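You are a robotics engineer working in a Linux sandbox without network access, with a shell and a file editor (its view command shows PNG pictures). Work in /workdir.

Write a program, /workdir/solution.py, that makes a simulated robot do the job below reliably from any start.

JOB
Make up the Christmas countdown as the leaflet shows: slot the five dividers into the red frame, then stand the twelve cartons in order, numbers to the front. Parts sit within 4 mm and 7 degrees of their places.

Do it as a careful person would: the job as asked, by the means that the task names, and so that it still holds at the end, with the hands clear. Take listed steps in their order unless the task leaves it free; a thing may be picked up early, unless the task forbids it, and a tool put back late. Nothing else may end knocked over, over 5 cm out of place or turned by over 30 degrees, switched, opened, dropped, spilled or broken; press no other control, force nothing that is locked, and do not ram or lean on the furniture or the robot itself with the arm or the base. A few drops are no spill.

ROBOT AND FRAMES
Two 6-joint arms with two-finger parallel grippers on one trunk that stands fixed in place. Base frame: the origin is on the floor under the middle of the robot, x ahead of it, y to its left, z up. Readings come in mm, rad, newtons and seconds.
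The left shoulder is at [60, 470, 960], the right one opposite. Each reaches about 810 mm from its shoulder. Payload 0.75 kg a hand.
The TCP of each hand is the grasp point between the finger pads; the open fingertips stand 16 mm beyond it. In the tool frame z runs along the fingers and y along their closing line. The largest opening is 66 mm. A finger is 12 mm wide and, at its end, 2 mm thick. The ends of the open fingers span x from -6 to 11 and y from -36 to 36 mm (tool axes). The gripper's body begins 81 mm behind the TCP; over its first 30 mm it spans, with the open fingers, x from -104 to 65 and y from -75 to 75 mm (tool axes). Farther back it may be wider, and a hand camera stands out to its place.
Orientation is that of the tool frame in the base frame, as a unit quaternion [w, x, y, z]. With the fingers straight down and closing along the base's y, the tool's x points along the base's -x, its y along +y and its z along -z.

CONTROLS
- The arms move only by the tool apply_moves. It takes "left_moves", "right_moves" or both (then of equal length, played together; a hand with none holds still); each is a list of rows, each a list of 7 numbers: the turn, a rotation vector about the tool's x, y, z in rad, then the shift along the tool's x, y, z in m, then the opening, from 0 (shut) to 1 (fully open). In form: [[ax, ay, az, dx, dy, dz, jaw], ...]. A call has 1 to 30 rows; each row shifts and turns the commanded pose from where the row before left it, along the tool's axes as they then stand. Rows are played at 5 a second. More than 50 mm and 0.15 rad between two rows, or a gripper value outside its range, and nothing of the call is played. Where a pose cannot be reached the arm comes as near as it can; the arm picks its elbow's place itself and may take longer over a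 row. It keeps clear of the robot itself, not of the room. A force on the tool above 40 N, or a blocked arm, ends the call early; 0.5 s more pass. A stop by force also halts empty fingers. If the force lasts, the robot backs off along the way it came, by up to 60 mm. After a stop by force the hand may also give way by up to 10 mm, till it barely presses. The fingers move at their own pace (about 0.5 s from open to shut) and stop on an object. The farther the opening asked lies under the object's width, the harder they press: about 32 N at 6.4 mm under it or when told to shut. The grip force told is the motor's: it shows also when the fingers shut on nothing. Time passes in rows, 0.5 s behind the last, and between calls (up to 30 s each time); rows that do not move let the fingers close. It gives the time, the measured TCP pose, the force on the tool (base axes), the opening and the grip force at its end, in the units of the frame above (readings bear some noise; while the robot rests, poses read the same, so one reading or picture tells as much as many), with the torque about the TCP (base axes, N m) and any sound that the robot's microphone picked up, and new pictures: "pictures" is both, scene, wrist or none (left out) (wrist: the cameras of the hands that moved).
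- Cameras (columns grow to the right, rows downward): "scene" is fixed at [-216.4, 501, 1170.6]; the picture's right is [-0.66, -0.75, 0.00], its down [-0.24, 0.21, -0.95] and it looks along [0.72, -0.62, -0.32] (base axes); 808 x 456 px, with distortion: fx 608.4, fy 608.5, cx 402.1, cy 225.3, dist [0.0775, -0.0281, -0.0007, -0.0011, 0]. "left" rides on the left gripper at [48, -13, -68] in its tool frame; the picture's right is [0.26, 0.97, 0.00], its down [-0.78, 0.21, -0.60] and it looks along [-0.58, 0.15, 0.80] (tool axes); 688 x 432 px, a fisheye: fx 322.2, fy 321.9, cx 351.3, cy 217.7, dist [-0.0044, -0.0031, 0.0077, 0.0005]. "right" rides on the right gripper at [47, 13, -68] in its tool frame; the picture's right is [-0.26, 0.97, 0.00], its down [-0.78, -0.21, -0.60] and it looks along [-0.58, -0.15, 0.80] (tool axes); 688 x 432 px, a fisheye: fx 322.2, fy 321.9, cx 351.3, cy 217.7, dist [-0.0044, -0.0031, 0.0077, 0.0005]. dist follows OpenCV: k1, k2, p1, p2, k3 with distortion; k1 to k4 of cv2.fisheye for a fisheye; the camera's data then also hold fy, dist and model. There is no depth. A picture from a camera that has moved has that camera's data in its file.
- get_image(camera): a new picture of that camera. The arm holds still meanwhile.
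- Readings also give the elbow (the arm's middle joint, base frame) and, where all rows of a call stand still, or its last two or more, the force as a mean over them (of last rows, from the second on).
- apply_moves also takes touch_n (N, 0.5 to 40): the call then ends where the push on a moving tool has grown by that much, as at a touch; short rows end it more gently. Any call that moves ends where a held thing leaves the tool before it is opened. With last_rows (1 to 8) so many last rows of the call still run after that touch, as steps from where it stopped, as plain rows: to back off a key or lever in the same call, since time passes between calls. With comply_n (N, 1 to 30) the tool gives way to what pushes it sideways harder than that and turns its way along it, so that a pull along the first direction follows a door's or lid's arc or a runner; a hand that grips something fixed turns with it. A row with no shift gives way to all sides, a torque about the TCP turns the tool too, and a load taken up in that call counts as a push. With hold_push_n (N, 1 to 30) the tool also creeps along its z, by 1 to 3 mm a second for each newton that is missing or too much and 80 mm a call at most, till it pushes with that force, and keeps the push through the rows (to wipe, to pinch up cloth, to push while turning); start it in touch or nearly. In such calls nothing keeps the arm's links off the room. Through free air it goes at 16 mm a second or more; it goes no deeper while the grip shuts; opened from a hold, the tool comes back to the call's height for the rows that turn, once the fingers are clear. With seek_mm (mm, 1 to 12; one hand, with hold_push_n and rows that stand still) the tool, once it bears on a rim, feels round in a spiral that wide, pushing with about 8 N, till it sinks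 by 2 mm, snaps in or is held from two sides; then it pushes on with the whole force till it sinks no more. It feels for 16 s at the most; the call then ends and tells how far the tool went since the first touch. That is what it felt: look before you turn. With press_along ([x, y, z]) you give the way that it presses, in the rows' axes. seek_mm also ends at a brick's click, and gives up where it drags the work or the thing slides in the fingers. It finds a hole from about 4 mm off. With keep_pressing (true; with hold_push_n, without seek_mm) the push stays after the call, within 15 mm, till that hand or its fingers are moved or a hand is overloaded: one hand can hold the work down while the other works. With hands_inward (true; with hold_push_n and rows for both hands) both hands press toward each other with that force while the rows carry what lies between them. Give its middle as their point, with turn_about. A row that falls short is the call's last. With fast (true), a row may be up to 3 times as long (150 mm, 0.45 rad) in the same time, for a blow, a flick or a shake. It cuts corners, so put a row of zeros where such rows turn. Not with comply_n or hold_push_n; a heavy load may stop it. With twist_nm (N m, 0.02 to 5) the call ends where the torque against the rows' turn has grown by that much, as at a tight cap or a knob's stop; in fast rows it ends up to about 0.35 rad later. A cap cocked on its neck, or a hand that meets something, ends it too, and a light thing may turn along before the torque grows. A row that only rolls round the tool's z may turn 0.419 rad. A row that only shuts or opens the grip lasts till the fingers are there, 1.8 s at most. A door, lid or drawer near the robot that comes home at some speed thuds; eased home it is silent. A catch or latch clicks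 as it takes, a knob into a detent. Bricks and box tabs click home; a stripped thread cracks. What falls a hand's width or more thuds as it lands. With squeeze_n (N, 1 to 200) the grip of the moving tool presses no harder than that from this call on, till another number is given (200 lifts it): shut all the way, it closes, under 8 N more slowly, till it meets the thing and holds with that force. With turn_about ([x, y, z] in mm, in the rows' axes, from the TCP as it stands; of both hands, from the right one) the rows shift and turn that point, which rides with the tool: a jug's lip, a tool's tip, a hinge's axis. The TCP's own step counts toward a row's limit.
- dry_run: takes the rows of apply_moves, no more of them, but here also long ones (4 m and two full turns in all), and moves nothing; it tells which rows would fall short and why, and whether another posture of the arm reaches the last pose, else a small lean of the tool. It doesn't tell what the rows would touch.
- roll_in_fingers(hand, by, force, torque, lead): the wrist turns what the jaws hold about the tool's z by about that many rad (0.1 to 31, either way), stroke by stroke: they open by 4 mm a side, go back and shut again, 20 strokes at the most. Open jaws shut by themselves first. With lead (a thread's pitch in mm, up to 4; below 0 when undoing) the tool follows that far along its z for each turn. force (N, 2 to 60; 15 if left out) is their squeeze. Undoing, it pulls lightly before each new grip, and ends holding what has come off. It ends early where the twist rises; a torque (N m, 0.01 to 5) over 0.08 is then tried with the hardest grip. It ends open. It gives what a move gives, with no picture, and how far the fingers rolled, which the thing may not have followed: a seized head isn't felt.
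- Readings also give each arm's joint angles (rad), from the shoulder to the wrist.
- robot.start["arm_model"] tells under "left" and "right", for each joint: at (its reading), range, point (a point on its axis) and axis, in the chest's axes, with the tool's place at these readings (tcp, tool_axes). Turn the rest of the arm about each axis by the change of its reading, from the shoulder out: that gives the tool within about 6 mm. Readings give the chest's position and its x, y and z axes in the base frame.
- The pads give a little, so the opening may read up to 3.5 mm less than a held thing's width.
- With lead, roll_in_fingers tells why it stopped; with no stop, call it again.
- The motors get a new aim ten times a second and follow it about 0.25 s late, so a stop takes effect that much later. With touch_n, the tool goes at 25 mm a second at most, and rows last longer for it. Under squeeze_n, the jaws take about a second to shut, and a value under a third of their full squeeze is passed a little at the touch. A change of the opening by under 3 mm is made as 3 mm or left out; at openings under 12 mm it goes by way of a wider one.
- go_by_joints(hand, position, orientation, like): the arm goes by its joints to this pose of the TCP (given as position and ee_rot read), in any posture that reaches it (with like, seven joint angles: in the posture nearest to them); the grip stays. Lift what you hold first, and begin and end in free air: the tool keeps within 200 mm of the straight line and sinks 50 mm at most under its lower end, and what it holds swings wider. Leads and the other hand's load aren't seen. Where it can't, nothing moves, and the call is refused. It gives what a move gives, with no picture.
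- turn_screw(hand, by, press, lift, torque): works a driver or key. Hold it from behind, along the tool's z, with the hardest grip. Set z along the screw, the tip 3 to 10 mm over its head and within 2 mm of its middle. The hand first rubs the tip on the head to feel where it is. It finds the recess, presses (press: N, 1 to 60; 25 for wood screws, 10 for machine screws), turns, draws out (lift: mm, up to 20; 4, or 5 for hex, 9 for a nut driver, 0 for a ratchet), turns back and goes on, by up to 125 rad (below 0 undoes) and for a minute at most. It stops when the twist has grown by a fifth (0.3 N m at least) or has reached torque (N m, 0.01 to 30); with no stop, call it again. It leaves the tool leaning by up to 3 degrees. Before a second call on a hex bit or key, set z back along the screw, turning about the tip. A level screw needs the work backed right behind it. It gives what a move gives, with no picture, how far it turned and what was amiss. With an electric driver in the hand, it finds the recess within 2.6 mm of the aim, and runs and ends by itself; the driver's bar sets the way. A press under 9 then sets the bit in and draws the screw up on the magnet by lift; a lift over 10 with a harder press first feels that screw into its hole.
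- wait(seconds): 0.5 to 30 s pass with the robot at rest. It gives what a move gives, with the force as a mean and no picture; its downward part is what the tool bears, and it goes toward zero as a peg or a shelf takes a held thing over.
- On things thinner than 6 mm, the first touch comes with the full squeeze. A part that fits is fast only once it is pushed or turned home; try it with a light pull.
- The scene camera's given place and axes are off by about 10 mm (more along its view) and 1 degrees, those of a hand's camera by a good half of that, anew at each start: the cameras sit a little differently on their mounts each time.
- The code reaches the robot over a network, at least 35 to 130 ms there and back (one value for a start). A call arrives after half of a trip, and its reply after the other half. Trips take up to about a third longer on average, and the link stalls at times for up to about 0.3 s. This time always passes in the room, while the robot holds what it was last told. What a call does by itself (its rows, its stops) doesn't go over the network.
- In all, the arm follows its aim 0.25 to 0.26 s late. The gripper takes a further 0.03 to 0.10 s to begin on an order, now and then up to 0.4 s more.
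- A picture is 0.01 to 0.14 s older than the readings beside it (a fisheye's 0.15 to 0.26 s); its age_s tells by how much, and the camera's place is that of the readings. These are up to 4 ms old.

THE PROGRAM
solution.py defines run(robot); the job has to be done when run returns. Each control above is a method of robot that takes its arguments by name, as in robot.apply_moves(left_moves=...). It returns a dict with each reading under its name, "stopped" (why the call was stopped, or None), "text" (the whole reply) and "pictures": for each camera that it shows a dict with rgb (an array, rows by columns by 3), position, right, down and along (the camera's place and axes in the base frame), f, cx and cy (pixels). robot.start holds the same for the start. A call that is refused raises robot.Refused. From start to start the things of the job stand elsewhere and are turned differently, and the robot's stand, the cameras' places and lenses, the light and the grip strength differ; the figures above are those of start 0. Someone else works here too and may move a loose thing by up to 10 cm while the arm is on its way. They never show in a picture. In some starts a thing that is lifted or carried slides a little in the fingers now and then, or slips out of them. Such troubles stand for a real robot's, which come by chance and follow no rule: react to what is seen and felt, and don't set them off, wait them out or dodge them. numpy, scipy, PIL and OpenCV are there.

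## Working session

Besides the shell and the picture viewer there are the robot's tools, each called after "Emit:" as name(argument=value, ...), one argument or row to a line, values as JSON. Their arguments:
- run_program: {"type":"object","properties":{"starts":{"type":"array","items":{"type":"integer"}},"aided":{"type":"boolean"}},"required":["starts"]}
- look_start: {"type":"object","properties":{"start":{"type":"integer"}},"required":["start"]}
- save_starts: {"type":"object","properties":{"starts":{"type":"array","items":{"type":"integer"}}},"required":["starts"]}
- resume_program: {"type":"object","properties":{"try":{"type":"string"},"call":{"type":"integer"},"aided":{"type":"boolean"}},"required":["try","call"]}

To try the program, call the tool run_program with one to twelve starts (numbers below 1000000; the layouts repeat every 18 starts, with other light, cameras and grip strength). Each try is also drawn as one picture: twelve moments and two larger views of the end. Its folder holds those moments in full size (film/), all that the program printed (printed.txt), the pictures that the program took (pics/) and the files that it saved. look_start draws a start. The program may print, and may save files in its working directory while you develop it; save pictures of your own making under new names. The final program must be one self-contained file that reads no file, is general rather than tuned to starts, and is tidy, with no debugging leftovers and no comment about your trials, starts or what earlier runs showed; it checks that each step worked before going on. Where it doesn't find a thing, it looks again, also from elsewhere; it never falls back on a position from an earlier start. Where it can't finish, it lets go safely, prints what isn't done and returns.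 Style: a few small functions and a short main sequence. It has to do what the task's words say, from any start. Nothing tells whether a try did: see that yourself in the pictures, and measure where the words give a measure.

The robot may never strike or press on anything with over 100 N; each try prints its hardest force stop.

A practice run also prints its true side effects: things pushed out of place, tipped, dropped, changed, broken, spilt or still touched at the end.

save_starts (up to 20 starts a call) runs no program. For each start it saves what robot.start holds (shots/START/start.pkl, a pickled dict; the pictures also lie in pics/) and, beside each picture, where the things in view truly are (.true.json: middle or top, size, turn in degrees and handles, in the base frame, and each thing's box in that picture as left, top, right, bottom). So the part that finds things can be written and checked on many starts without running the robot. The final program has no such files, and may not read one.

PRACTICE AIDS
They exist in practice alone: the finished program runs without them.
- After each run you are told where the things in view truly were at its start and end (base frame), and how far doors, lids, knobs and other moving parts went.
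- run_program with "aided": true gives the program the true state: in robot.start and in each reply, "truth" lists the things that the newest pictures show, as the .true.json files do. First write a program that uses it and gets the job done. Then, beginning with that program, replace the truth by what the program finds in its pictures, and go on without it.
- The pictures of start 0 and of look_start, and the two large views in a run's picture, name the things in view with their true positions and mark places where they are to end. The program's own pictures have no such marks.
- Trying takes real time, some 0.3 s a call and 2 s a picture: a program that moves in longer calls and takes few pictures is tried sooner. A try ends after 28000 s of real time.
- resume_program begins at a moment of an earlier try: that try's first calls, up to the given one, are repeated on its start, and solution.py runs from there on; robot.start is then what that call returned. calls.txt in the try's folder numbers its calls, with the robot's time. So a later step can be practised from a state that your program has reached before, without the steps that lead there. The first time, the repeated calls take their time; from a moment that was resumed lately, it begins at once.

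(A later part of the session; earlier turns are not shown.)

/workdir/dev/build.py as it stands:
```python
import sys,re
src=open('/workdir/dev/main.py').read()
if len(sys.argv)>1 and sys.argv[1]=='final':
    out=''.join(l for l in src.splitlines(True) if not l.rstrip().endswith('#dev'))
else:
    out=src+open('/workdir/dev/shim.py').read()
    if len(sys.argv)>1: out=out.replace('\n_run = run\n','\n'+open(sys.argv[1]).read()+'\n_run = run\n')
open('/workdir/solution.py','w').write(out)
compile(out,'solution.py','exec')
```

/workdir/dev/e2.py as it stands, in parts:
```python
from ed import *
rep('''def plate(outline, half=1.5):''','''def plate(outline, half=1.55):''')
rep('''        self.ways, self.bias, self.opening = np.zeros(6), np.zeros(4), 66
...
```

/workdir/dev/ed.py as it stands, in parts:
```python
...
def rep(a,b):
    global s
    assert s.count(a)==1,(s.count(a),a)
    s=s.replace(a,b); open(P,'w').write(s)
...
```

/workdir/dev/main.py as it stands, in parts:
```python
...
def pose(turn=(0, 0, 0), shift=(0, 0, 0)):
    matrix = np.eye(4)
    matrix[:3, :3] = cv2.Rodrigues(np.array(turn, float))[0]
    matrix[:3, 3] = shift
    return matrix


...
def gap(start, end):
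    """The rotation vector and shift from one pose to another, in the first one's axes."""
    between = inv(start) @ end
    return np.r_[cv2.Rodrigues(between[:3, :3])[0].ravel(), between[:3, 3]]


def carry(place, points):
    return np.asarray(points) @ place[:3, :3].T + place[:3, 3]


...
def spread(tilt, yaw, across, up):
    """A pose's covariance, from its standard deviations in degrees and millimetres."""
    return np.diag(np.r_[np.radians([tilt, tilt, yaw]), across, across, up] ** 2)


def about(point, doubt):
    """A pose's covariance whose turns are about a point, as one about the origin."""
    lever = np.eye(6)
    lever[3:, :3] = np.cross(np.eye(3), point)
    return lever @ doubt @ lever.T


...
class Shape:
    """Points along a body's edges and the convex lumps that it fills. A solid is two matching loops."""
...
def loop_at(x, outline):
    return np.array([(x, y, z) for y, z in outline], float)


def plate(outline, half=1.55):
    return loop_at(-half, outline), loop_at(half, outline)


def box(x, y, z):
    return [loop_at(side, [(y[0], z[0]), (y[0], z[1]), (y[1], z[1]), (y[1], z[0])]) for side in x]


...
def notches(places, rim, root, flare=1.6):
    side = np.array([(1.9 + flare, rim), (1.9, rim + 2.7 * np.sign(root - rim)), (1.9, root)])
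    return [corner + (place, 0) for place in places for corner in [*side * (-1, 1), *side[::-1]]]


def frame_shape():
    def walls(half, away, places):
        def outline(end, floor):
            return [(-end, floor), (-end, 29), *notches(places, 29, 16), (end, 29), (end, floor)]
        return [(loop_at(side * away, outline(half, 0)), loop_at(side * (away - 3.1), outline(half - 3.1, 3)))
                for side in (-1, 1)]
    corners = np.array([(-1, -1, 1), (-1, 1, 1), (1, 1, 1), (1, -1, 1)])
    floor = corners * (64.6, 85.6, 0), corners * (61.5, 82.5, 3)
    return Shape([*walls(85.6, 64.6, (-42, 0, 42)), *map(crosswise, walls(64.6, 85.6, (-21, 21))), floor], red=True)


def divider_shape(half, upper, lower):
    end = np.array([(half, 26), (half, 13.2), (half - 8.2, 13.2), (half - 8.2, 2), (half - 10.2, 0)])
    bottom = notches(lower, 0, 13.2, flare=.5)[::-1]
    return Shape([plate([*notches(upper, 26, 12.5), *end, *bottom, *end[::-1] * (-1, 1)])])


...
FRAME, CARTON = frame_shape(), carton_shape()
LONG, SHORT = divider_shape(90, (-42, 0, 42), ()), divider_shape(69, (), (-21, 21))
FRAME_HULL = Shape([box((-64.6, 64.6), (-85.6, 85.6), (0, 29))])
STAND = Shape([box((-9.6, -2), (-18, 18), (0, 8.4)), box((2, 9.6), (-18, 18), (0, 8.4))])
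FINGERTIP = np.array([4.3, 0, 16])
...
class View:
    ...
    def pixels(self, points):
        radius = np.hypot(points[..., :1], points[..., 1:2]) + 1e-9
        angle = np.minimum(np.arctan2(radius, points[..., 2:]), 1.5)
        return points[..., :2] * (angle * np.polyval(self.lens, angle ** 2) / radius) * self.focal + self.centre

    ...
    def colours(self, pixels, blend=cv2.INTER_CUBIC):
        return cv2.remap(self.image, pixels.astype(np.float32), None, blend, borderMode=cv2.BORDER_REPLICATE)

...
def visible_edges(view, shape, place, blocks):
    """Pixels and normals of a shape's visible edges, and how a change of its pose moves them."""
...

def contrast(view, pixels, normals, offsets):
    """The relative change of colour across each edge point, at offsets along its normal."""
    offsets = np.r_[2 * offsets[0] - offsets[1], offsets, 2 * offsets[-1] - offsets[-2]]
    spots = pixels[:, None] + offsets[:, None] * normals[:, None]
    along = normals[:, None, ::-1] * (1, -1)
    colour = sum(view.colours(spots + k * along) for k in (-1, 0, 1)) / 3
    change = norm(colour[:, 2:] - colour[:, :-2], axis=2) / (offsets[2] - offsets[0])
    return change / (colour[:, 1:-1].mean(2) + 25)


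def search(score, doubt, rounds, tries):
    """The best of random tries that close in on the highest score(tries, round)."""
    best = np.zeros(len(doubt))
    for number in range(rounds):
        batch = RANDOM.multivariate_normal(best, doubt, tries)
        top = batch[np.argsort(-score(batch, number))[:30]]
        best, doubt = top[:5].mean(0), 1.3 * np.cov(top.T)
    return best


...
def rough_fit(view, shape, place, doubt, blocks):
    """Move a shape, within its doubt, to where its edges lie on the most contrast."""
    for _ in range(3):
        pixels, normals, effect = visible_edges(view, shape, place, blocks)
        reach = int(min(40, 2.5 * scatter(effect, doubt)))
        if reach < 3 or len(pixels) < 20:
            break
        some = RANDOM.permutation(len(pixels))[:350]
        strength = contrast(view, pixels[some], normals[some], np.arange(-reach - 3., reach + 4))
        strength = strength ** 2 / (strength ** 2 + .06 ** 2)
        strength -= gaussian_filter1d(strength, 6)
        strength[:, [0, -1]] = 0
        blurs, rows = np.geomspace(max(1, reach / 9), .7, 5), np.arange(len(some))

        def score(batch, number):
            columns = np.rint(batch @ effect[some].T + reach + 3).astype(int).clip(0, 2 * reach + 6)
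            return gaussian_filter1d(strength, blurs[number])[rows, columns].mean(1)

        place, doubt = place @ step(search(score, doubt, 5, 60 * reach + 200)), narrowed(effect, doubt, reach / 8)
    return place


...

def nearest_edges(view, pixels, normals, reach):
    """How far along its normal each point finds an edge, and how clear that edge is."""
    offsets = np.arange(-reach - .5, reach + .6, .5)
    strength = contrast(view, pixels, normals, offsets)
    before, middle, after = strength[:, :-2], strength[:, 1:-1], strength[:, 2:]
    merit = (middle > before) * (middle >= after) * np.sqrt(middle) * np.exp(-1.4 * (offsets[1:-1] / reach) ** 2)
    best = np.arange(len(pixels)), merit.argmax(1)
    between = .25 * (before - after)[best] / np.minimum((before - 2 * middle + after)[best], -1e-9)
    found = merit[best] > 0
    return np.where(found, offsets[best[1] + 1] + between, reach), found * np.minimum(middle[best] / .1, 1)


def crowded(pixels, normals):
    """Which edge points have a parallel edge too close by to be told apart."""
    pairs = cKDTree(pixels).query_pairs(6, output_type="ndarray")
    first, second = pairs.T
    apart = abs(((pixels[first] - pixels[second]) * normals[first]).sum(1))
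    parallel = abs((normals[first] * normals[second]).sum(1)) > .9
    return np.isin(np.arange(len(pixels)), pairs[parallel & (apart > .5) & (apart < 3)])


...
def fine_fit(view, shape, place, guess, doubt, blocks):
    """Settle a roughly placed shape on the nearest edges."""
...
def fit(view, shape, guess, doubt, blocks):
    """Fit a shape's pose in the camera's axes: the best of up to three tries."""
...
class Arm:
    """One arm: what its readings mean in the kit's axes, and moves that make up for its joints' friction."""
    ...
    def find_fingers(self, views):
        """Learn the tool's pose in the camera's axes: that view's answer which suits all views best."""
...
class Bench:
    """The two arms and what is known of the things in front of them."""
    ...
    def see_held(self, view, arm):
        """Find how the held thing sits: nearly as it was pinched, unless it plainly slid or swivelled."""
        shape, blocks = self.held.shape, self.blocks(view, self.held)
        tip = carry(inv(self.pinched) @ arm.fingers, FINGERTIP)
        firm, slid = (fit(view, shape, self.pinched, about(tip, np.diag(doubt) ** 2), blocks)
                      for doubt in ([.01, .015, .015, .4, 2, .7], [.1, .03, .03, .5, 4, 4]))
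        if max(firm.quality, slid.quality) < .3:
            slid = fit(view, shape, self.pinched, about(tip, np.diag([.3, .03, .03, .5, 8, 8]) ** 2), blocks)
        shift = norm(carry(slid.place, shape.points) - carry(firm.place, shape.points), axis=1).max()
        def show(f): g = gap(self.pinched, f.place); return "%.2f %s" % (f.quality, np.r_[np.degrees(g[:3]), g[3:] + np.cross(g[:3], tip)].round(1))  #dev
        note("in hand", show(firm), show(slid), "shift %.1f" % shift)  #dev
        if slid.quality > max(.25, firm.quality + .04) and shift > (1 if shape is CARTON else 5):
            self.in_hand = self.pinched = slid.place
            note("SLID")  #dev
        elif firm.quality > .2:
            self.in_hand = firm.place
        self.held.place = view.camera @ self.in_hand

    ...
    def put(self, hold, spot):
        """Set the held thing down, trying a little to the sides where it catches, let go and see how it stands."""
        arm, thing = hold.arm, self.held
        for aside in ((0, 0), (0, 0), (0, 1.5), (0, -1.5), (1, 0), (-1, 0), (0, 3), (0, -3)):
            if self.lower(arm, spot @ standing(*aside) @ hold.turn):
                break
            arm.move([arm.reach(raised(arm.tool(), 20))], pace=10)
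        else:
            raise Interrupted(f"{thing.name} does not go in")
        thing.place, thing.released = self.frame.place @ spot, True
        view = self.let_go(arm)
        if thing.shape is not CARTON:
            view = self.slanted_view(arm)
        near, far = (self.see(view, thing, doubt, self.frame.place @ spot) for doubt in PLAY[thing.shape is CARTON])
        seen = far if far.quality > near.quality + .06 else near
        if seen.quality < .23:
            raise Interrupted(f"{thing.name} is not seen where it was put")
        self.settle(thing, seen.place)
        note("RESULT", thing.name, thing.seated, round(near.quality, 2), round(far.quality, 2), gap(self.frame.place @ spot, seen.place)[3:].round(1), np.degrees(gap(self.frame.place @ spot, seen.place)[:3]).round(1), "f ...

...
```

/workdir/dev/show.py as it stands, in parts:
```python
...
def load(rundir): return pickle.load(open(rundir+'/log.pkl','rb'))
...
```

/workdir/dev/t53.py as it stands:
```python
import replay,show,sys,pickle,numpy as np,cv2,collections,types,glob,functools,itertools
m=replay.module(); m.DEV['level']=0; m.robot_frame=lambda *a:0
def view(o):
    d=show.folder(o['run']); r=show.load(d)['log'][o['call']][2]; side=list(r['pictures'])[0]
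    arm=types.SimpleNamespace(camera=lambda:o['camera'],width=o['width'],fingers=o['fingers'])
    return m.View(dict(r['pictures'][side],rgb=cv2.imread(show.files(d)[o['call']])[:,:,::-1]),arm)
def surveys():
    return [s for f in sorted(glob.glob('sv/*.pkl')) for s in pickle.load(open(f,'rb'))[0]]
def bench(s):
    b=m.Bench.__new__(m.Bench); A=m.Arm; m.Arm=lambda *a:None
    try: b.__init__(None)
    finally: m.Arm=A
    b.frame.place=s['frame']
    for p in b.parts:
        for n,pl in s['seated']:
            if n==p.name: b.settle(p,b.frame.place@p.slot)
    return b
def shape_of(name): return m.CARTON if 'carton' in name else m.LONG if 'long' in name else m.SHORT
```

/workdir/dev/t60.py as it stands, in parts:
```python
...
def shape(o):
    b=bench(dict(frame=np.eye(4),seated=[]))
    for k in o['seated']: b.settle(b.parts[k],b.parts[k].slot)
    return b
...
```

```bash
cd /workdir/dev; cat > t71.py <<'E'
from t53 import *
from numpy.linalg import inv,norm
from scipy.ndimage import gaussian_filter1d
from multiprocessing import Pool
base=m.contrast
def make(kind):
    def contrast(view,pixels,normals,offsets):
        fine=offsets[1]-offsets[0]<.7
        if not fine or kind=='old': return base(view,pixels,normals,offsets)
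        offsets=np.r_[2*offsets[0]-offsets[1],offsets,2*offsets[-1]-offsets[-2]]
        spots=pixels[:,None]+offsets[:,None]*normals[:,None]; along=normals[:,None,::-1]*(1,-1)
        colour=sum(view.colours(spots+k*along) for k in (-1,0,1))/3
        if kind=='lin':
            c=colour.clip(0)+10; c=c**2.2; level=c.mean((1,2))[:,None]
            change=norm(c[:,2:]-c[:,:-2],axis=2)/(offsets[2]-offsets[0]); l=level**(1/2.2)
            return change/level/2.2*l/(l+15)
        change=norm(colour[:,2:]-colour[:,:-2],axis=2)/(offsets[2]-offsets[0])
        return change/(colour.mean((1,2))[:,None]+25)
    return contrast
def job(a):
    f,kind=a; m.contrast=make(kind); m.RANDOM=np.random.default_rng(0)
    out,fing=pickle.load(open(f,'rb')); F={}; res=[]
    for g in fing:
        arm=m.Arm.__new__(m.Arm); arm.side=g['side']; q=arm.find_fingers([view(v) for v in g['views']]); F[g['side']]=arm.fingers
        res.append(('fing',g['run'],g['side'],q,0,m.gap(g['fingers'],arm.fingers)))
    for o in out:
        if o['n']>2 or ('carton' in o['name'] and o['n']>1): continue
        v=view(dict(o,fingers=F[o['side']])); prior=F[o['side']]@inv(o['fingers'])@o['prior']; shape=shape_of(o['name'])
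        tip=m.carry(inv(prior)@F[o['side']],m.FINGERTIP)
        firm,slid=(m.fit(v,shape,prior,m.about(tip,np.diag(d)**2),o['blocks']) for d in ([.01,.015,.015,.4,2,.7],[.1,.03,.03,.5,4,4]))
        g=m.gap(prior,slid.place); g=np.r_[np.degrees(g[:3]),g[3:]+np.cross(g[:3],tip)]
        g[[1,3]]*=np.sign(inv(prior)[0,3])
        res.append((o['name'].split()[0],o['run'],o['call'],firm.quality,slid.quality,g))
    return res
if __name__=='__main__':
  for kind in sys.argv[1:]:
    with Pool(2) as p: R=sum(p.map(job,[(f,kind) for f in sorted(glob.glob('hv/*.pkl'))],1),[])
    print('==',kind)
    for t in ('fing','long','short','carton'):
        r=[x for x in R if x[0]==t]; G=np.array([x[5] for x in r])
        print(t,len(r),'q %.3f %.3f'%(np.mean([x[3] for x in r]),np.mean([x[4] for x in r])),'median',np.median(G,0).round(2),'mad',(1.48*np.median(abs(G-np.median(G,0)),0)).round(2))
    for x in R:
        if x[0]=='long': print('  ',x[1],x[2],'%.2f %.2f'%x[3:5],x[5].round(1))
E
OMP_NUM_THREADS=1 timeout 570 python t71.py old flat lin 2>&1 | tail -150
```

```text
== old
fing 20 q 0.764 0.000 median [-0. -0. -0.  0. -0. -0.] mad [0. 0. 0. 0. 0. 0.]
long 40 q 0.463 0.471 median [ 0.94  0.63 -0.41  0.23  1.81  2.27] mad [0.98 0.29 0.28 0.23 0.89 0.76]
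short 60 q 0.400 0.403 median [ 0.34 -0.32 -0.22 -0.03  0.03 -0.04] mad [0.72 0.44 0.29 0.13 0.8  0.64]
carton 138 q 0.585 0.596 median [ 0.05  0.11 -0.25 -0.02 -0.08 -0.18] mad [0.34 0.21 0.43 0.12 0.39 0.68]
   22_301 80 0.49 0.49 [ 0.   0.4 -0.3  0.2  1.6  1.8]
   22_301 83 0.48 0.48 [ 0.1  0.3 -0.4  0.2  1.6  1.7]
   22_301 108 0.48 0.46 [ 0.3  0.4 -0.4  0.3  1.6  2.5]
   22_301 111 0.49 0.49 [ 1.1  0.3 -0.5  0.2  1.8  2.1]
   22_302 93 0.55 0.55 [ 0.2  0.2  0.   0.1  0.6 -0.2]
   22_302 96 0.53 0.54 [ 0.2  0.2  0.   0.   0.4 -0.4]
   22_302 123 0.56 0.56 [0.5 0.4 0.1 0.1 0.7 0.4]
   22_302 126 0.56 0.56 [0.4 0.4 0.1 0.1 0.6 0.3]
   22_303 81 0.48 0.56 [ 4.3  1.  -0.5  0.5  2.4 -0.2]
   22_303 84 0.46 0.56 [ 3.9  0.9 -0.4  0.4  1.9 -0.4]
   22_303 137 0.53 0.56 [ 2.   1.2 -0.8  0.5  1.8  2.8]
   22_303 140 0.56 0.57 [ 1.8  1.1 -0.7  0.4  1.4  2.3]
   22_308 80 0.46 0.49 [ 1.   0.7 -0.5  0.3  2.7  2.8]
   22_308 83 0.47 0.50 [ 0.8  0.6 -0.4  0.3  2.7  2.8]
   22_308 112 0.46 0.48 [ 0.8  0.6 -0.4  0.3  1.8  2.6]
   22_308 115 0.50 0.50 [ 1.   0.6 -0.5  0.3  1.8  2.6]
   22_311 78 0.42 0.42 [ 1.6  0.5 -0.6  0.2  2.4  2.2]
   22_311 81 0.37 0.38 [ 1.5  0.4 -0.6  0.1  2.2  2. ]
   22_311 108 0.44 0.54 [-0.3  0.8 -0.3  0.4  2.6  3.8]
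   22_311 111 0.46 0.55 [-0.2  0.8 -0.3  0.4  2.7  3.9]
   23_400 95 0.30 0.31 [ 0.9  0.6  0.2  0.  -2.2  1.6]
   23_400 98 0.35 0.33 [ 0.8  0.6  0.2 -0.1 -0.8  0.9]
   23_400 126 0.29 0.32 [ 0.2  0.6  0.3 -0.1 -2.8  2.9]
   23_400 129 0.36 0.28 [ 0.1  0.6  0.3 -0.1 -2.9  2.6]
   23_401 78 0.54 0.54 [ 0.7  0.4 -0.3  0.1  1.8  2.2]
   23_401 81 0.44 0.52 [-0.2  0.5 -0.1  0.2  1.7  2.5]
   23_401 113 0.56 0.54 [ 0.3  0.6 -0.2  0.2  1.4  2.4]
   23_401 116 0.56 0.55 [ 0.5  0.6 -0.3  0.2  1.4  2.2]
   23_404 79 0.42 0.42 [ 0.8  0.7 -0.3  0.2  2.2  1.8]
   23_404 82 0.43 0.33 [ 1.1  0.5 -0.4 -0.  -0.1  0.8]
   23_404 107 0.44 0.42 [ 1.7  0.8 -0.5  0.1  2.4  2.3]
   23_404 110 0.44 0.43 [ 1.4  0.7 -0.5  0.1  2.2  2.2]
   23_409 77 0.45 0.54 [ 2.7  1.  -0.9  0.5  2.4  2.7]
   23_409 80 0.54 0.54 [ 1.8  0.7 -0.8  0.4  1.9  2.5]
   23_409 165 0.47 0.46 [ 2.5  1.  -1.   0.5  2.7  3.2]
   23_409 168 0.46 0.49 [ 1.8  0.9 -0.8  0.5  2.3  3.1]
   23_411 79 0.37 0.45 [ 1.5  1.1 -0.7  0.5  3.4  3.1]
   23_411 82 0.43 0.30 [  3.4   1.1  -1.   -0.  -12.5   0.9]
   23_411 210 0.41 0.48 [ 2.5  1.3 -0.8  0.5  2.7  3. ]
   23_411 213 0.49 0.38 [ 1.4  1.  -0.7  0.4 -1.5  2.6]
== flat
fing 20 q 0.773 0.000 median [ 0.   -0.    0.   -0.1   0.03  0.55] mad [0.   0.   0.   0.04 0.1  0.17]
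long 40 q 0.493 0.488 median [ 0.27  0.26 -0.21  0.05  0.79  1.7 ] mad [0.56 0.13 0.19 0.1  0.61 0.6 ]
short 60 q 0.419 0.419 median [ 0.14 -0.16 -0.15 -0.06  0.21  0.31] mad [0.45 0.24 0.19 0.07 0.76 0.6 ]
carton 138 q 0.616 0.625 median [ 0.2   0.06 -0.13 -0.    0.12  0.22] mad [0.23 0.15 0.25 0.08 0.45 0.71]
   22_301 80 0.49 0.49 [-0.4  0.2 -0.2  0.1  1.   1.4]
   22_301 83 0.48 0.48 [ 0.   0.1 -0.2  0.1  1.1  1.3]
   22_301 108 0.48 0.48 [-0.1  0.2 -0.1  0.1  0.9  1.7]
   22_301 111 0.50 0.48 [ 0.3  0.2 -0.2  0.1  1.1  1.7]
   22_302 93 0.55 0.55 [-0.3 -0.1 -0.1  0.   0.1 -0.3]
   22_302 96 0.55 0.55 [-0.2 -0.1 -0.  -0.  -0.1 -0.5]
   22_302 123 0.56 0.56 [ 0.   0.1 -0.   0.  -0.   0.1]
   22_302 126 0.55 0.55 [ 0.1  0.1  0.   0.  -0.   0. ]
   22_303 81 0.57 0.58 [ 3.8  0.4 -0.2  0.2  1.2 -0.8]
   22_303 84 0.56 0.58 [ 3.7  0.4 -0.2  0.2  1.1 -0.8]
   22_303 137 0.60 0.60 [ 0.5  0.5 -0.3  0.2  0.5  1.9]
   22_303 140 0.59 0.60 [ 0.6  0.5 -0.3  0.1  0.3  1.6]
   22_308 80 0.50 0.50 [ 0.2  0.3 -0.2  0.1  1.6  1.9]
   22_308 83 0.51 0.51 [ 0.1  0.3 -0.2  0.1  1.6  1.8]
   22_308 112 0.49 0.49 [-0.3  0.3 -0.1  0.1  0.6  1.8]
   22_308 115 0.52 0.52 [ 0.1  0.3 -0.2  0.   0.7  1.8]
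   22_311 78 0.42 0.42 [ 1.   0.2 -0.4 -0.1  0.7  0.9]
   22_311 81 0.39 0.39 [ 0.7  0.2 -0.4 -0.   0.9  1.3]
   22_311 108 0.42 0.45 [ 0.8  0.3 -0.4 -0.   0.4  1.2]
   22_311 111 0.45 0.47 [ 0.6  0.2 -0.3 -0.   0.4  1.2]
   23_400 95 0.42 0.33 [ 0.3  0.2  0.1  0.  -2.9  1.3]
   23_400 98 0.36 0.32 [ 0.3  0.2  0.  -0.  -2.8  0.7]
   23_400 126 0.30 0.32 [-0.4  0.3  0.2 -0.1 -3.3  2.8]
   23_400 129 0.37 0.35 [-0.6  0.3  0.2 -0.1 -4.7  2.8]
   23_401 78 0.46 0.55 [-0.1  0.2 -0.1 -0.   1.2  1.8]
   23_401 81 0.44 0.52 [-0.5  0.2  0.   0.   1.1  2. ]
   23_401 113 0.56 0.56 [-0.   0.3 -0.1  0.1  0.9  1.8]
   23_401 116 0.56 0.56 [-0.2  0.3 -0.1  0.1  0.8  1.8]
   23_404 79 0.48 0.48 [ 0.2  0.2 -0.2  0.   0.8  1.3]
   23_404 82 0.44 0.43 [ 0.4  0.2 -0.3 -0.1  0.1  0.9]
   23_404 107 0.45 0.45 [ 0.8  0.3 -0.3  0.   1.2  1.7]
   23_404 110 0.44 0.44 [ 0.6  0.3 -0.3 -0.   1.2  1.8]
   23_409 77 0.60 0.58 [ 0.8  0.5 -0.4  0.2  1.2  2.2]
   23_409 80 0.57 0.57 [ 0.7  0.4 -0.4  0.2  1.1  2. ]
   23_409 165 0.58 0.58 [ 1.   0.5 -0.4  0.2  1.5  2.4]
   23_409 168 0.56 0.57 [ 1.   0.5 -0.4  0.2  1.4  2.3]
   23_411 79 0.47 0.46 [ 0.5  0.5 -0.4  0.2  1.4  2.2]
   23_411 82 0.49 0.33 [  1.4   0.6  -0.5  -0.  -13.5   1.5]
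   23_411 210 0.52 0.51 [ 0.4  0.6 -0.3  0.2  0.7  1.9]
   23_411 213 0.50 0.38 [-0.1  0.4 -0.3  0.1 -3.1  1.7]
== lin
fing 20 q 0.751 0.000 median [ 0.   -0.    0.   -0.19  0.06  1.13] mad [0.   0.   0.   0.08 0.2  0.31]
long 40 q 0.482 0.494 median [-0.54 -0.22 -0.   -0.11 -0.39  0.8 ] mad [0.38 0.11 0.1  0.06 0.51 0.57]
short 60 q 0.416 0.415 median [-0.15  0.02 -0.06 -0.07  0.28  0.35] mad [0.28 0.06 0.1  0.08 0.66 0.55]
carton 138 q 0.619 0.625 median [ 0.28  0.01 -0.01  0.05  0.3   0.52] mad [0.27 0.12 0.12 0.08 0.53 0.86]
   22_301 80 0.40 0.48 [-1.5  0.   0.1 -0.1 -0.1  0.6]
   22_301 83 0.47 0.47 [-1.2  0.   0.  -0.1 -0.   0.6]
   22_301 108 0.48 0.48 [-0.8  0.  -0.  -0.1  0.   0.9]
   22_301 111 0.49 0.49 [-0.7  0.1 -0.  -0.1  0.1  0.9]
   22_302 93 0.55 0.55 [-0.8 -0.4 -0.2 -0.1 -0.5 -0.5]
   22_302 96 0.56 0.56 [-0.8 -0.4 -0.2 -0.1 -0.8 -0.7]
   22_302 123 0.56 0.56 [-0.5 -0.4 -0.1 -0.1 -0.7 -0.2]
   22_302 126 0.56 0.56 [-0.4 -0.4 -0.2 -0.1 -0.7 -0.2]
   22_303 81 0.57 0.60 [ 3.3 -0.4  0.  -0.1 -0.  -1.5]
   22_303 84 0.54 0.60 [ 3.2 -0.3  0.1 -0.1 -0.1 -1.5]
   22_303 137 0.60 0.58 [-0.3 -0.3  0.  -0.1 -0.8  0.7]
   22_303 140 0.59 0.58 [-0.4 -0.3  0.1 -0.1 -0.9  0.8]
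   22_308 80 0.51 0.51 [-0.5 -0.1 -0.1 -0.2  0.4  0.8]
   22_308 83 0.52 0.52 [-0.5 -0.  -0.  -0.2  0.5  0.8]
   22_308 112 0.50 0.50 [-0.6 -0.2  0.  -0.2 -0.5  0.6]
   22_308 115 0.53 0.53 [-0.4 -0.2 -0.  -0.2 -0.4  0.6]
   22_311 78 0.42 0.42 [-0.2 -0.1 -0.1 -0.2 -0.7  0.2]
   22_311 81 0.39 0.40 [-0.3 -0.  -0.1 -0.2 -0.6  0.3]
   22_311 108 0.38 0.43 [-0.8 -0.2 -0.  -0.1 -0.3  1. ]
   22_311 111 0.39 0.52 [-1.1 -0.1  0.   0.  -0.3  1.2]
   23_400 95 0.32 0.31 [-0.3 -0.2 -0.1 -0.  -4.4  0. ]
   23_400 98 0.36 0.35 [-1.1 -0.2 -0.2 -0.1 -0.6 -0. ]
   23_400 126 0.38 0.30 [-0.9 -0.2  0.1 -0.2 -3.7  1.8]
   23_400 129 0.30 0.33 [-1.3 -0.2  0.  -0.2 -4.5  1.4]
   23_401 78 0.44 0.53 [-0.5 -0.3  0.1 -0.2  0.6  1.2]
   23_401 81 0.44 0.51 [-1.  -0.1  0.2 -0.1  0.6  1.4]
   23_401 113 0.47 0.56 [-0.7 -0.2  0.1 -0.1  0.   1. ]
   23_401 116 0.48 0.55 [-0.7 -0.2  0.1 -0.1  0.1  1.1]
   23_404 79 0.48 0.49 [-0.2 -0.3 -0.1 -0.2 -0.7  0.6]
   23_404 82 0.44 0.44 [-0.2 -0.2 -0.1 -0.1 -0.4  0.8]
   23_404 107 0.45 0.45 [-0.3 -0.3 -0.1 -0.2 -0.4  0.9]
   23_404 110 0.44 0.43 [-0.5 -0.2 -0.1 -0.1 -0.1  1.2]
   23_409 77 0.59 0.60 [-0.5 -0.3  0.1 -0.2 -0.2  1.1]
   23_409 80 0.58 0.58 [-0.7 -0.2  0.1 -0.1 -0.2  1.2]
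   23_409 165 0.58 0.58 [ 0.1 -0.3 -0.1 -0.2  0.2  1.2]
   23_409 168 0.56 0.56 [-0.1 -0.2 -0.  -0.2  0.1  1.3]
   23_411 79 0.47 0.47 [-0.5 -0.3 -0.  -0.1 -0.5  1.3]
   23_411 82 0.49 0.48 [-0.8 -0.3  0.1 -0.1 -0.5  1.4]
   23_411 210 0.52 0.53 [-0.8 -0.2  0.  -0.1 -1.1  0.4]
   23_411 213 0.50 0.38 [-0.7 -0.2 -0.  -0.1 -4.5  0.6]
```

```bash
cd /workdir/dev; cp main.py main_v6.py; cat > e15.py <<'E'
from ed import *
between('def contrast(view, pixels, normals, offsets):','def search(', '''def profiles(view, pixels, normals, offsets):
    """The colours across each edge point, at offsets along its normal."""
    spots = pixels[:, None] + offsets[:, None] * normals[:, None]
    along = normals[:, None, ::-1] * (1, -1)
    return sum(view.colours(spots + k * along) for k in (-1, 0, 1)).clip(0) / 3


''')
rep('''        strength = contrast(view, pixels[some], normals[some], np.arange(-reach - 3., reach + 4))
''','''        colour = profiles(view, pixels[some], normals[some], np.arange(-reach - 4., reach + 5))
        strength = norm(colour[:, 2:] - colour[:, :-2], axis=2) / (2 * colour[:, 1:-1].mean(2) + 50)
''')
between('def nearest_edges(','def crowded(','''def nearest_edges(view, pixels, normals, reach):
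    """How far along its normal each point finds an edge, and how clear it is. Blur is even in linear light."""
    offsets = np.arange(-reach - 1, reach + 1.1, .5)
    light = (profiles(view, pixels, normals, offsets) + 10) ** 2.2
    strength = norm(light[:, 2:] - light[:, :-2], axis=2) / (2.2 * light.mean((1, 2))[:, None] + 5000)
    before, middle, after, offsets = strength[:, :-2], strength[:, 1:-1], strength[:, 2:], offsets[2:-2]
    merit = (middle > before) * (middle >= after) * np.sqrt(middle) * np.exp(-1.4 * (offsets / reach) ** 2)
    best = np.arange(len(pixels)), merit.argmax(1)
    between = .25 * (before - after)[best] / np.minimum((before - 2 * middle + after)[best], -1e-9)
    found = merit[best] > 0
    return np.where(found, offsets[best[1]] + between, reach), found * np.minimum(middle[best] / .1, 1)


''')
E
cat ed.py; python e15.py; grep -n "def profiles" -B3 -A10 main.py; grep -n "def crowded" -B4 main.py; grep -n "contrast(" main.py
```

```text
P='/workdir/dev/main.py'
s=open(P).read()
def rep(a,b):
    global s
    assert s.count(a)==1,(s.count(a),a)
    s=s.replace(a,b); open(P,'w').write(s)
def between(a,b,new):
    global s
    assert s.count(a)==1,(s.count(a),a)
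    i=s.index(a); j=s.index(b,i) if b else len(s); s=s[:i]+new+s[j:]; open(P,'w').write(s)
253-    return pixels[keep], normals, np.c_[np.cross(shape.points[keep], pull), pull]
254-
255-
256:def profiles(view, pixels, normals, offsets):
257-    """The colours across each edge point, at offsets along its normal."""
258-    spots = pixels[:, None] + offsets[:, None] * normals[:, None]
259-    along = normals[:, None, ::-1] * (1, -1)
260-    return sum(view.colours(spots + k * along) for k in (-1, 0, 1)).clip(0) / 3
261-
262-
263-def search(score, doubt, rounds, tries):
264-    """The best of random tries that close in on the highest score(tries, round)."""
265-    best = np.zeros(len(doubt))
266-    for number in range(rounds):
337-    found = merit[best] > 0
338-    return np.where(found, offsets[best[1]] + between, reach), found * np.minimum(middle[best] / .1, 1)
339-
340-
341:def crowded(pixels, normals):
```

```bash
cd /workdir/dev; python build.py; cat > t72.py <<'E'
from t53 import *
from numpy.linalg import inv,norm
from multiprocessing import Pool
import os
def fingers(f):
    if not os.path.exists(f+'.F'):
        F={}
        for g in pickle.load(open(f,'rb'))[1]:
            arm=m.Arm.__new__(m.Arm); arm.side=g['side']; q=arm.find_fingers([view(v) for v in g['views']]); F[g['side']]=arm.fingers; print(g['run'],round(q,2),m.gap(g['fingers'],arm.fingers))
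        pickle.dump(F,open(f+'.F','wb'))
    return pickle.load(open(f+'.F','rb'))
def job(a):
    f,half=a; m.RANDOM=np.random.default_rng(0); m.plate.__defaults__=(half,)
    m.LONG,m.SHORT=m.divider_shape(90,(-42,0,42),()),m.divider_shape(69,(),(-21,21))
    out,_=pickle.load(open(f,'rb')); F=fingers(f); res=[]
    for o in out:
        if o['n']>2 or ('carton' in o['name'] and o['n']>1): continue
        v=view(dict(o,fingers=F[o['side']])); shape=shape_of(o['name'])
        new=F[o['side']]@inv(o['fingers'])@o['prior']
        prior=new@m.pose(shift=m.gap(new,o['prior'])[3:]*(0,1,1))
        tip=m.carry(inv(prior)@F[o['side']],m.FINGERTIP)
        firm,slid=(m.fit(v,shape,prior,m.about(tip,np.diag(d)**2),o['blocks']) for d in ([.01,.015,.015,.4,1.2,.7],[.1,.03,.03,.5,2,4]))
        g=m.gap(prior,slid.place); g=np.r_[np.degrees(g[:3]),g[3:]+np.cross(g[:3],tip)]
        g[[1,3]]*=np.sign(inv(prior)[0,3])
        res.append((o['name'].split()[0],o['run'],o['call'],firm.quality,slid.quality,g))
    return res
if __name__=='__main__':
  for half in sys.argv[1:]:
    with Pool(2) as p: R=sum(p.map(job,[(f,float(half)) for f in sorted(glob.glob('hv/*.pkl'))],1),[])
    print('==',half)
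    for t in ('long','short','carton'):
        r=[x for x in R if x[0]==t]; G=np.array([x[5] for x in r])
        print(t,len(r),'q %.3f %.3f'%(np.mean([x[3] for x in r]),np.mean([x[4] for x in r])),'median',np.median(G,0).round(2),'mad',(1.48*np.median(abs(G-np.median(G,0)),0)).round(2))
  for x in R:
        if x[0]!='carton' and (x[4]-x[3]>.03 or norm(x[5][3:])>2): print('  ',x[0],x[1],x[2],'%.2f %.2f'%x[3:5],x[5].round(1))
E
OMP_NUM_THREADS=1 timeout 570 python t72.py 1.55 1.45 1.5 2>&1 | tail -150
```

```text
22_302 0.78 [ 0.   -0.    0.   -0.13  0.13  0.79]
22_302 0.76 [ 0.   -0.    0.   -0.21 -0.12  1.29]
22_303 0.76 [ 0.   -0.    0.   -0.12  0.15  0.8 ]
22_303 0.76 [ 0.   -0.    0.   -0.25 -0.13  1.33]
22_311 0.77 [ 0.   -0.    0.   -0.14  0.19  0.91]
22_311 0.75 [ 0.    0.    0.   -0.29 -0.11  1.47]
23_401 0.73 [ 0.    0.    0.   -0.16  0.17  0.91]
23_401 0.75 [ 0.   -0.    0.   -0.17 -0.08  1.05]
23_409 0.73 [ 0.   -0.    0.   -0.08  0.2   0.64]
23_409 0.74 [ 0.   -0.    0.   -0.22 -0.05  1.27]
22_301 0.78 [ 0.   -0.    0.   -0.18  0.18  0.98]
22_301 0.75 [ 0.    0.    0.   -0.27 -0.09  1.56]
22_308 0.72 [ 0.   -0.    0.   -0.26  0.22  1.12]
22_308 0.75 [ 0.   -0.    0.   -0.19 -0.01  1.13]
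23_400 0.73 [ 0.   -0.    0.   -0.2   0.16  1.2 ]
23_400 0.76 [ 0.    0.    0.   -0.11 -0.1   0.86]
23_404 0.74 [ 0.   -0.    0.   -0.2   0.19  1.18]
23_404 0.75 [ 0.   -0.    0.   -0.23 -0.11  1.33]
23_411 0.77 [ 0.   -0.    0.   -0.11  0.2   0.81]
23_411 0.73 [ 0.   -0.    0.   -0.26 -0.07  1.39]
== 1.55
long 40 q 0.493 0.497 median [-0.56 -0.17  0.01 -0.06 -0.73 -0.08] mad [0.28 0.1  0.09 0.05 0.44 0.57]
short 60 q 0.414 0.420 median [-0.28  0.04 -0.05 -0.02 -0.22 -0.41] mad [0.25 0.06 0.09 0.07 0.49 0.62]
carton 138 q 0.614 0.626 median [ 0.28  0.01 -0.01  0.05 -0.28 -0.24] mad [0.28 0.11 0.12 0.07 0.48 0.72]
== 1.45
long 40 q 0.484 0.484 median [ 0.6   0.02 -0.2   0.24  0.85  1.29] mad [0.39 0.05 0.13 0.11 0.4  0.48]
short 60 q 0.412 0.407 median [ 1.14  0.25 -0.21  0.28  0.41  0.63] mad [0.54 0.14 0.43 0.1  0.43 0.58]
carton 138 q 0.614 0.626 median [ 0.28  0.01 -0.01  0.05 -0.28 -0.23] mad [0.27 0.12 0.12 0.08 0.48 0.72]
== 1.5
long 40 q 0.491 0.497 median [ 0.02 -0.1  -0.09  0.07 -0.01  0.58] mad [0.38 0.06 0.1  0.07 0.45 0.55]
short 60 q 0.414 0.414 median [ 0.46  0.16 -0.12  0.12  0.11  0.08] mad [0.35 0.1  0.28 0.09 0.49 0.45]
carton 138 q 0.613 0.625 median [ 0.28  0.01 -0.01  0.04 -0.29 -0.24] mad [0.28 0.12 0.11 0.07 0.48 0.72]
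   long 22_301 80 0.40 0.49 [-0.4  0.  -0.1  0.1  0.3  0.2]
   long 22_303 81 0.47 0.59 [ 3.7 -0.1 -0.1  0.1  0.2 -2. ]
   long 22_303 84 0.47 0.59 [ 3.7 -0.1 -0.1  0.1  0.1 -2.1]
   long 23_400 126 0.38 0.33 [ 0.2 -0.1  0.3  0.  -1.3  1.9]
   long 23_400 129 0.36 0.32 [-0.5 -0.1  0.2  0.  -1.6  1.7]
   short 23_400 292 0.33 0.44 [-1.1  0.5  0.5  0.2 -0.5  0.6]
   long 23_401 78 0.46 0.53 [-0.3 -0.1  0.   0.   0.8  1.1]
   long 23_401 81 0.44 0.52 [-0.6 -0.   0.1  0.1  0.8  1.3]
   short 23_404 137 0.39 0.40 [ 0.5  0.2  0.1  0.2  0.9 -2.8]
   short 23_404 140 0.42 0.41 [ 0.5  0.2  0.1  0.2  0.9 -2.7]
   short 23_404 177 0.42 0.52 [0.3 0.6 0.8 0.  0.3 0.4]
```

```bash
cd /workdir/dev; cat > t73.py <<'E'
from t53 import *
from numpy.linalg import inv,norm
from multiprocessing import Pool
def frame_shape(a=64.6,b=85.6,w=3.1,rim=29,fl=3,root=16):
    def walls(half, away, places):
        def outline(end, floor):
            return [(-end, floor), (-end, rim), *m.notches(places, rim, root), (end, rim), (end, floor)]
        return [(m.loop_at(side * away, outline(half, 0)), m.loop_at(side * (away - w), outline(half - w, fl))) for side in (-1, 1)]
    corners = np.array([(-1, -1, 1), (-1, 1, 1), (1, 1, 1), (1, -1, 1)])
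    floor = corners * (a, b, 0), corners * (a-w, b-w, fl)
    return m.Shape([*walls(b, a, (-42, 0, 42)), *map(m.crosswise, walls(a, b, (-21, 21))), floor], red=True)
fr=[o for f in sorted(glob.glob('sv/*.pkl'))[::2] for o in pickle.load(open(f,'rb'))[1] if o['shows'] and not o['seated'] and o['edges']>500][::4]
V=[view(o) for o in fr]; print(len(V))
def job(kw):
    S=frame_shape(**kw); q=[];r=[];dz=[]
    for o,v in zip(fr,V):
        d=m.spread(2,2,4,4); f=m.fine_fit(v,S,o['place'],o['place'],d,o['blocks']); f=m.fine_fit(v,S,f.place,f.place,d,o['blocks'])
        px,n,e=m.visible_edges(v,S,f.place,o['blocks']); off,cl=m.nearest_edges(v,px,n,1.5); w=cl*~m.crowded(px,n)
        q.append(f.quality); r.append((w*np.log1p((off/.3)**2)).sum()/w.sum()); dz.append(norm(f.place[:3,3])-norm(o['place'][:3,3]))
    return kw,np.mean(q).round(4),np.mean(r).round(4),np.mean(dz).round(2)
n=dict(a=64.5,b=85.5,w=3.0)
with Pool(2) as p:
    for x in p.map(job,[{},n,dict(n,w=2.9),dict(n,w=3.1),dict(n,a=64.4,b=85.4),dict(n,a=64.6,b=85.6),dict(n,rim=28.8),dict(n,rim=29.2),dict(n,fl=2.8),dict(n,fl=3.2),dict(n,root=15.7),dict(n,root=16.3)],1): print(x)
E
OMP_NUM_THREADS=1 timeout 570 python t73.py 2>&1 | tail -150
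```

```text
106
({}, np.float64(0.619), np.float64(0.6833), np.float64(0.04))
({'a': 64.5, 'b': 85.5, 'w': 3.0}, np.float64(0.6164), np.float64(0.6725), np.float64(-0.19))
({'a': 64.5, 'b': 85.5, 'w': 2.9}, np.float64(0.6139), np.float64(0.6681), np.float64(-0.03))
({'a': 64.5, 'b': 85.5, 'w': 3.1}, np.float64(0.62), np.float64(0.6876), np.float64(-0.32))
({'a': 64.4, 'b': 85.4, 'w': 3.0}, np.float64(0.6156), np.float64(0.672), np.float64(-0.55))
({'a': 64.6, 'b': 85.6, 'w': 3.0}, np.float64(0.6165), np.float64(0.6701), np.float64(0.18))
({'a': 64.5, 'b': 85.5, 'w': 3.0, 'rim': 28.8}, np.float64(0.615), np.float64(0.6788), np.float64(-0.32))
({'a': 64.5, 'b': 85.5, 'w': 3.0, 'rim': 29.2}, np.float64(0.6159), np.float64(0.6671), np.float64(-0.03))
({'a': 64.5, 'b': 85.5, 'w': 3.0, 'fl': 2.8}, np.float64(0.6184), np.float64(0.6606), np.float64(-0.25))
({'a': 64.5, 'b': 85.5, 'w': 3.0, 'fl': 3.2}, np.float64(0.6136), np.float64(0.6807), np.float64(-0.11))
({'a': 64.5, 'b': 85.5, 'w': 3.0, 'root': 15.7}, np.float64(0.6162), np.float64(0.67), np.float64(-0.2))
({'a': 64.5, 'b': 85.5, 'w': 3.0, 'root': 16.3}, np.float64(0.6168), np.float64(0.6727), np.float64(-0.17))
```

```bash
cd /workdir/dev; cat > e16.py <<'E'
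from ed import *
rep('def plate(outline, half=1.55):','def plate(outline, half=1.5):')
rep('loop_at(side * (away - 3.1), outline(half - 3.1, 3)))','loop_at(side * (away - 3), outline(half - 3, 3)))')
rep('floor = corners * (64.6, 85.6, 0)','floor = corners * (64.5, 85.5, 0)')
rep('[*walls(85.6, 64.6, (-42, 0, 42)), *map(crosswise, walls(64.6, 85.6, (-21, 21))), floor]','[*walls(85.5, 64.5, (-42, 0, 42)), *map(crosswise, walls(64.5, 85.5, (-21, 21))), floor]')
rep('box((-64.6, 64.6), (-85.6, 85.6), (0, 29))','box((-64.5, 64.5), (-85.5, 85.5), (0, 29))')
rep('''        tip = carry(inv(self.pinched) @ arm.fingers, FINGERTIP)
''','''        tip, sway = carry(inv(self.pinched) @ arm.fingers, FINGERTIP), 4 if shape is CARTON else 1.5
''')
rep('([.01, .015, .015, .4, 2, .7], [.1, .03, .03, .5, 4, 4])','([.01, .015, .015, .4, 1.2, .7], [.1, .03, .03, .5, sway, 4])')
rep('np.diag([.3, .03, .03, .5, 8, 8])','np.diag([.3, .03, .03, .5, 2 * sway, 8])')
rep('shift > (1 if shape is CARTON else 5)','shift > (1 if shape is CARTON else 4)')
rep('((0, 0), (0, 0), (0, 1.5), (0, -1.5), (1, 0), (-1, 0), (0, 3), (0, -3))','((0, 0), (0, 0), (0, 2), (0, -2), (1, 0), (-1, 0), (0, 4), (0, -4))')
E
python e16.py; python build.py; cat > t74.py <<'E'
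from t53 import *
from numpy.linalg import inv,norm
from multiprocessing import Pool
import t72
# real see_held on recorded views, with the prior as recorded and with made-up slides
def job(f):
    m.RANDOM=np.random.default_rng(0); out,_=pickle.load(open(f,'rb')); F=t72.fingers(f); res=[]
    for o in out:
        if o['n']>1 or 'carton' in o['name']: continue
        v=view(dict(o,fingers=F[o['side']])); shape=shape_of(o['name'])
        new=F[o['side']]@inv(o['fingers'])@o['prior']; prior=new@m.pose(shift=m.gap(new,o['prior'])[3:]*(0,1,1))
        tip=m.carry(inv(prior)@F[o['side']],m.FINGERTIP); got=[]
        for wrong in (np.eye(4),m.pose(shift=(0,0,4.5)),m.pose((.09,0,0),tip)@m.pose(shift=-tip),m.pose((-.09,0,0),tip)@m.pose(shift=-tip)):
            b=types.SimpleNamespace(held=types.SimpleNamespace(shape=shape),pinched=prior@wrong,in_hand=prior@wrong,blocks=lambda *a:o['blocks'])
            m.Bench.see_held(b,v,types.SimpleNamespace(fingers=F[o['side']])); got.append(b.in_hand)
        e=[norm(m.carry(g,shape.points)-m.carry(r,shape.points),axis=1).max() for g,r in zip(got,[prior]+[got[0]]*3)]
        res.append((o['name'],o['run'],np.array(e)))
    return res
with Pool(2) as p: R=sum(p.map(job,sorted(glob.glob('hv/*.pkl')),1),[])
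for t in ('long','short'):
    E=np.array([x[2] for x in R if t in x[0]]); print(t,len(E),np.median(E,0),np.percentile(E,90,axis=0),E.max(0))
E
OMP_NUM_THREADS=1 timeout 570 python t74.py
```

```text
long 20 [0.54 4.3  1.3  2.02] [0.93 4.56 9.74 9.94] [ 9.23  4.59 10.09 10.1 ]
short 30 [0.52 3.88 1.59 6.05] [1.21 4.17 6.23 6.37] [2.06 4.44 6.48 6.42]
```

```bash
cd /workdir/dev; cat > t75.py <<'E'
from t53 import *
from numpy.linalg import inv,norm
from multiprocessing import Pool
import t72
def job(f):
    m.RANDOM=np.random.default_rng(0); out,_=pickle.load(open(f,'rb')); F=t72.fingers(f); res=[]
    for o in out:
        if o['n']>2 or 'carton' in o['name'] or (o['run']=='22_303' and o['call']<90): continue
        v=view(dict(o,fingers=F[o['side']])); shape=shape_of(o['name'])
        new=F[o['side']]@inv(o['fingers'])@o['prior']; prior=new@m.pose(shift=m.gap(new,o['prior'])[3:]*(0,1,1))
        tip=m.carry(inv(prior)@F[o['side']],m.FINGERTIP); got=[]
        D=lambda a,b:norm(m.carry(a,shape.points)-m.carry(b,shape.points),axis=1).max()
        for wrong in (np.eye(4),m.pose(shift=(0,0,4.5)),m.pose((.09,0,0),tip)@m.pose(shift=-tip),m.pose((-.09,0,0),tip)@m.pose(shift=-tip)):
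            p=prior@wrong; tp=m.carry(inv(p)@F[o['side']],m.FINGERTIP)
            firm,slid=(m.fit(v,shape,p,m.about(tp,np.diag(d)**2),o['blocks']) for d in ([.01,.015,.015,.4,1.2,.7],[.1,.03,.03,.5,1.5,4]))
            got.append((firm.quality,slid.quality,D(firm.place,slid.place),D(firm.place,prior),D(slid.place,prior),abs(m.gap(prior,firm.place)[4]),abs(m.gap(prior,slid.place)[4])))
        res.append((o['name'],o['run'],np.array(got)))
    return res
with Pool(2) as p: R=sum(p.map(job,sorted(glob.glob('hv/*.pkl')),1),[])
for t in ('long','short'):
    A=np.array([x[2] for x in R if t in x[0]]); print(t,len(A),'gain median',np.median(A[...,1]-A[...,0],0),'shift',np.median(A[...,2],0),'max',A[:,0,2].max())
    for g,s in ((.04,4),(0,3),(-.02,3),(-.02,2),(-.05,2.5),(-1,0)):
        ok=(A[...,1]>np.maximum(.25,A[...,0]+g))&(A[...,2]>s); E=np.where(ok,A[...,4],A[...,3]); Y=np.where(ok,A[...,6],A[...,5])
        print(' ',g,s,'taken',ok.mean(0),'mean',E.mean(0),'90%',np.percentile(E,90,axis=0),'max',E.max(0),'along max',Y.max(0))
E
OMP_NUM_THREADS=1 timeout 570 python t75.py
```

```text
long 38 gain median [-0.    0.08  0.1   0.06] shift [0.87 3.17 8.93 8.74] max 2.9296869904904743
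  0.04 4 taken [0.   0.08 0.89 0.74] mean [0.55 4.14 2.34 3.86] 90% [ 0.85  4.62  5.21 10.07] max [ 1.27  4.72 10.09 10.3 ] along max [1.01 2.13 2.74 3.26]
  0 3 taken [0.   0.61 0.97 0.89] mean [0.55 2.67 1.71 2.67] 90% [0.85 4.42 2.52 5.74] max [ 1.27  4.66  9.75 10.1 ] along max [1.01 1.99 1.79 3.26]
  -0.02 3 taken [0.   0.61 0.97 0.92] mean [0.55 2.67 1.71 2.48] 90% [0.85 4.42 2.52 4.17] max [ 1.27  4.66  9.75 10.1 ] along max [1.01 1.99 1.79 3.26]
  -0.02 2 taken [0.05 0.97 0.97 0.92] mean [0.65 1.92 1.71 2.48] 90% [0.87 3.56 2.52 4.17] max [ 3.14  4.66  9.75 10.1 ] along max [1.01 1.99 1.79 3.26]
  -0.05 2.5 taken [0.05 1.   1.   0.95] mean [0.65 1.9  1.54 2.34] 90% [0.85 3.54 2.52 3.96] max [ 3.24  4.16  3.38 10.1 ] along max [1.38 0.71 0.84 3.26]
  -1 0 taken [1. 1. 1. 1.] mean [1.2  1.9  1.54 1.88] 90% [1.74 3.54 2.52 3.4 ] max [3.24 4.16 3.38 4.35] along max [1.38 0.71 0.84 1.97]
short 60 gain median [0.   0.06 0.06 0.03] shift [0.8  3.48 4.93 6.31] max 3.3847728652246185
  0.04 4 taken [0.   0.18 0.63 0.48] mean [0.67 3.37 3.34 3.85] 90% [1.23 4.18 6.28 6.4 ] max [2.08 4.54 6.52 6.83] along max [1.43 2.25 3.24 3.07]
  0 3 taken [0.02 0.62 0.98 0.87] mean [0.7  2.21 1.96 1.86] 90% [1.23 4.03 2.8  6.16] max [4.1  4.54 6.26 6.5 ] along max [1.38 2.11 2.45 1.6 ]
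  -0.02 3 taken [0.02 0.67 1.   0.97] mean [0.7  2.05 1.9  1.35] 90% [1.23 4.03 2.8  2.94] max [4.1  4.54 5.22 6.34] along max [1.38 2.11 2.45 1.6 ]
  -0.02 2 taken [0.05 0.88 1.   0.97] mean [0.75 1.53 1.9  1.35] 90% [1.23 3.37 2.8  2.94] max [4.1  4.54 5.22 6.34] along max [1.13 1.89 2.45 1.6 ]
  -0.05 2.5 taken [0.05 0.88 1.   0.98] mean [0.75 1.53 1.9  1.26] 90% [1.23 3.37 2.8  1.95] max [4.1  4.54 5.22 6.11] along max [1.13 1.89 2.45 1.45]
  -1 0 taken [1.   0.97 1.   0.98] mean [1.27 1.39 1.9  1.26] 90% [1.73 2.58 2.8  1.95] max [4.1  4.54 5.22 6.11] along max [1.26 1.89 2.45 1.45]
```

```bash
cd /workdir/dev; cat > e17.py <<'E'
from ed import *
rep('''        tip, sway = carry(inv(self.pinched) @ arm.fingers, FINGERTIP), 4 if shape is CARTON else 1.5
''','''        tip = carry(inv(self.pinched) @ arm.fingers, FINGERTIP)
        sway, least_gain, least_shift = (4, .04, 1) if shape is CARTON else (1.5, -.02, 2.5)
''')
rep('if slid.quality > max(.25, firm.quality + .04) and shift > (1 if shape is CARTON else 4):','if slid.quality > max(.25, firm.quality + least_gain) and shift > least_shift:')
E
python e17.py; python build.py; grep -n "def see_held" -A24 main.py; cat build.py; cat sum.sh
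```

```text
810:    def see_held(self, view, arm):
811-        """Find how the held thing sits: nearly as it was pinched, unless it plainly slid or swivelled."""
812-        shape, blocks = self.held.shape, self.blocks(view, self.held)
813-        tip = carry(inv(self.pinched) @ arm.fingers, FINGERTIP)
814-        sway, least_gain, least_shift = (4, .04, 1) if shape is CARTON else (1.5, -.02, 2.5)
815-        firm, slid = (fit(view, shape, self.pinched, about(tip, np.diag(doubt) ** 2), blocks)
816-                      for doubt in ([.01, .015, .015, .4, 1.2, .7], [.1, .03, .03, .5, sway, 4]))
817-        if max(firm.quality, slid.quality) < .3:
818-            slid = fit(view, shape, self.pinched, about(tip, np.diag([.3, .03, .03, .5, 2 * sway, 8]) ** 2), blocks)
819-        shift = norm(carry(slid.place, shape.points) - carry(firm.place, shape.points), axis=1).max()
820-        def show(f): g = gap(self.pinched, f.place); return "%.2f %s" % (f.quality, np.r_[np.degrees(g[:3]), g[3:] + np.cross(g[:3], tip)].round(1))  #dev
821-        note("in hand", show(firm), show(slid), "shift %.1f" % shift)  #dev
822-        if slid.quality > max(.25, firm.quality + least_gain) and shift > least_shift:
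823-            self.in_hand = self.pinched = slid.place
824-            note("SLID")  #dev
825-        elif firm.quality > .2:
826-            self.in_hand = firm.place
827-        self.held.place = view.camera @ self.in_hand
828-
829-    def see(self, view, thing, doubt, guess=None):
830-        """Fit a thing near its believed pose, in the kit's axes."""
831-        guess = inv(view.camera) @ (thing.place if guess is None else guess)
832-        seen = fit(view, thing.shape, guess, doubt, self.blocks(view, thing))
833-        note("see", thing.name, round(seen.quality, 2), np.degrees(gap(guess, seen.place)[:3]), gap(guess, seen.place)[3:], level=3 if thing.name == "trial" else 1)  #dev
834-        return seen._replace(place=view.camera @ seen.place)
import sys,re
src=open('/workdir/dev/main.py').read()
if len(sys.argv)>1 and sys.argv[1]=='final':
    out=''.join(l for l in src.splitlines(True) if not l.rstrip().endswith('#dev'))
else:
    out=src+open('/workdir/dev/shim.py').read()
    if len(sys.argv)>1: out=out.replace('\n_run = run\n','\n'+open(sys.argv[1]).read()+'\n_run = run\n')
open('/workdir/solution.py','w').write(out)
compile(out,'solution.py','exec')
#!/bin/bash
# compact story of a run
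grep -E "plan|BLOCKED|SLID|TROUBLE|STOPPED|RESULT|down" /workdir/runs/$1/notes.txt | sed -E 's/ +/ /g; s/\[ /[/g' | cut -c1-${2:-150}
```

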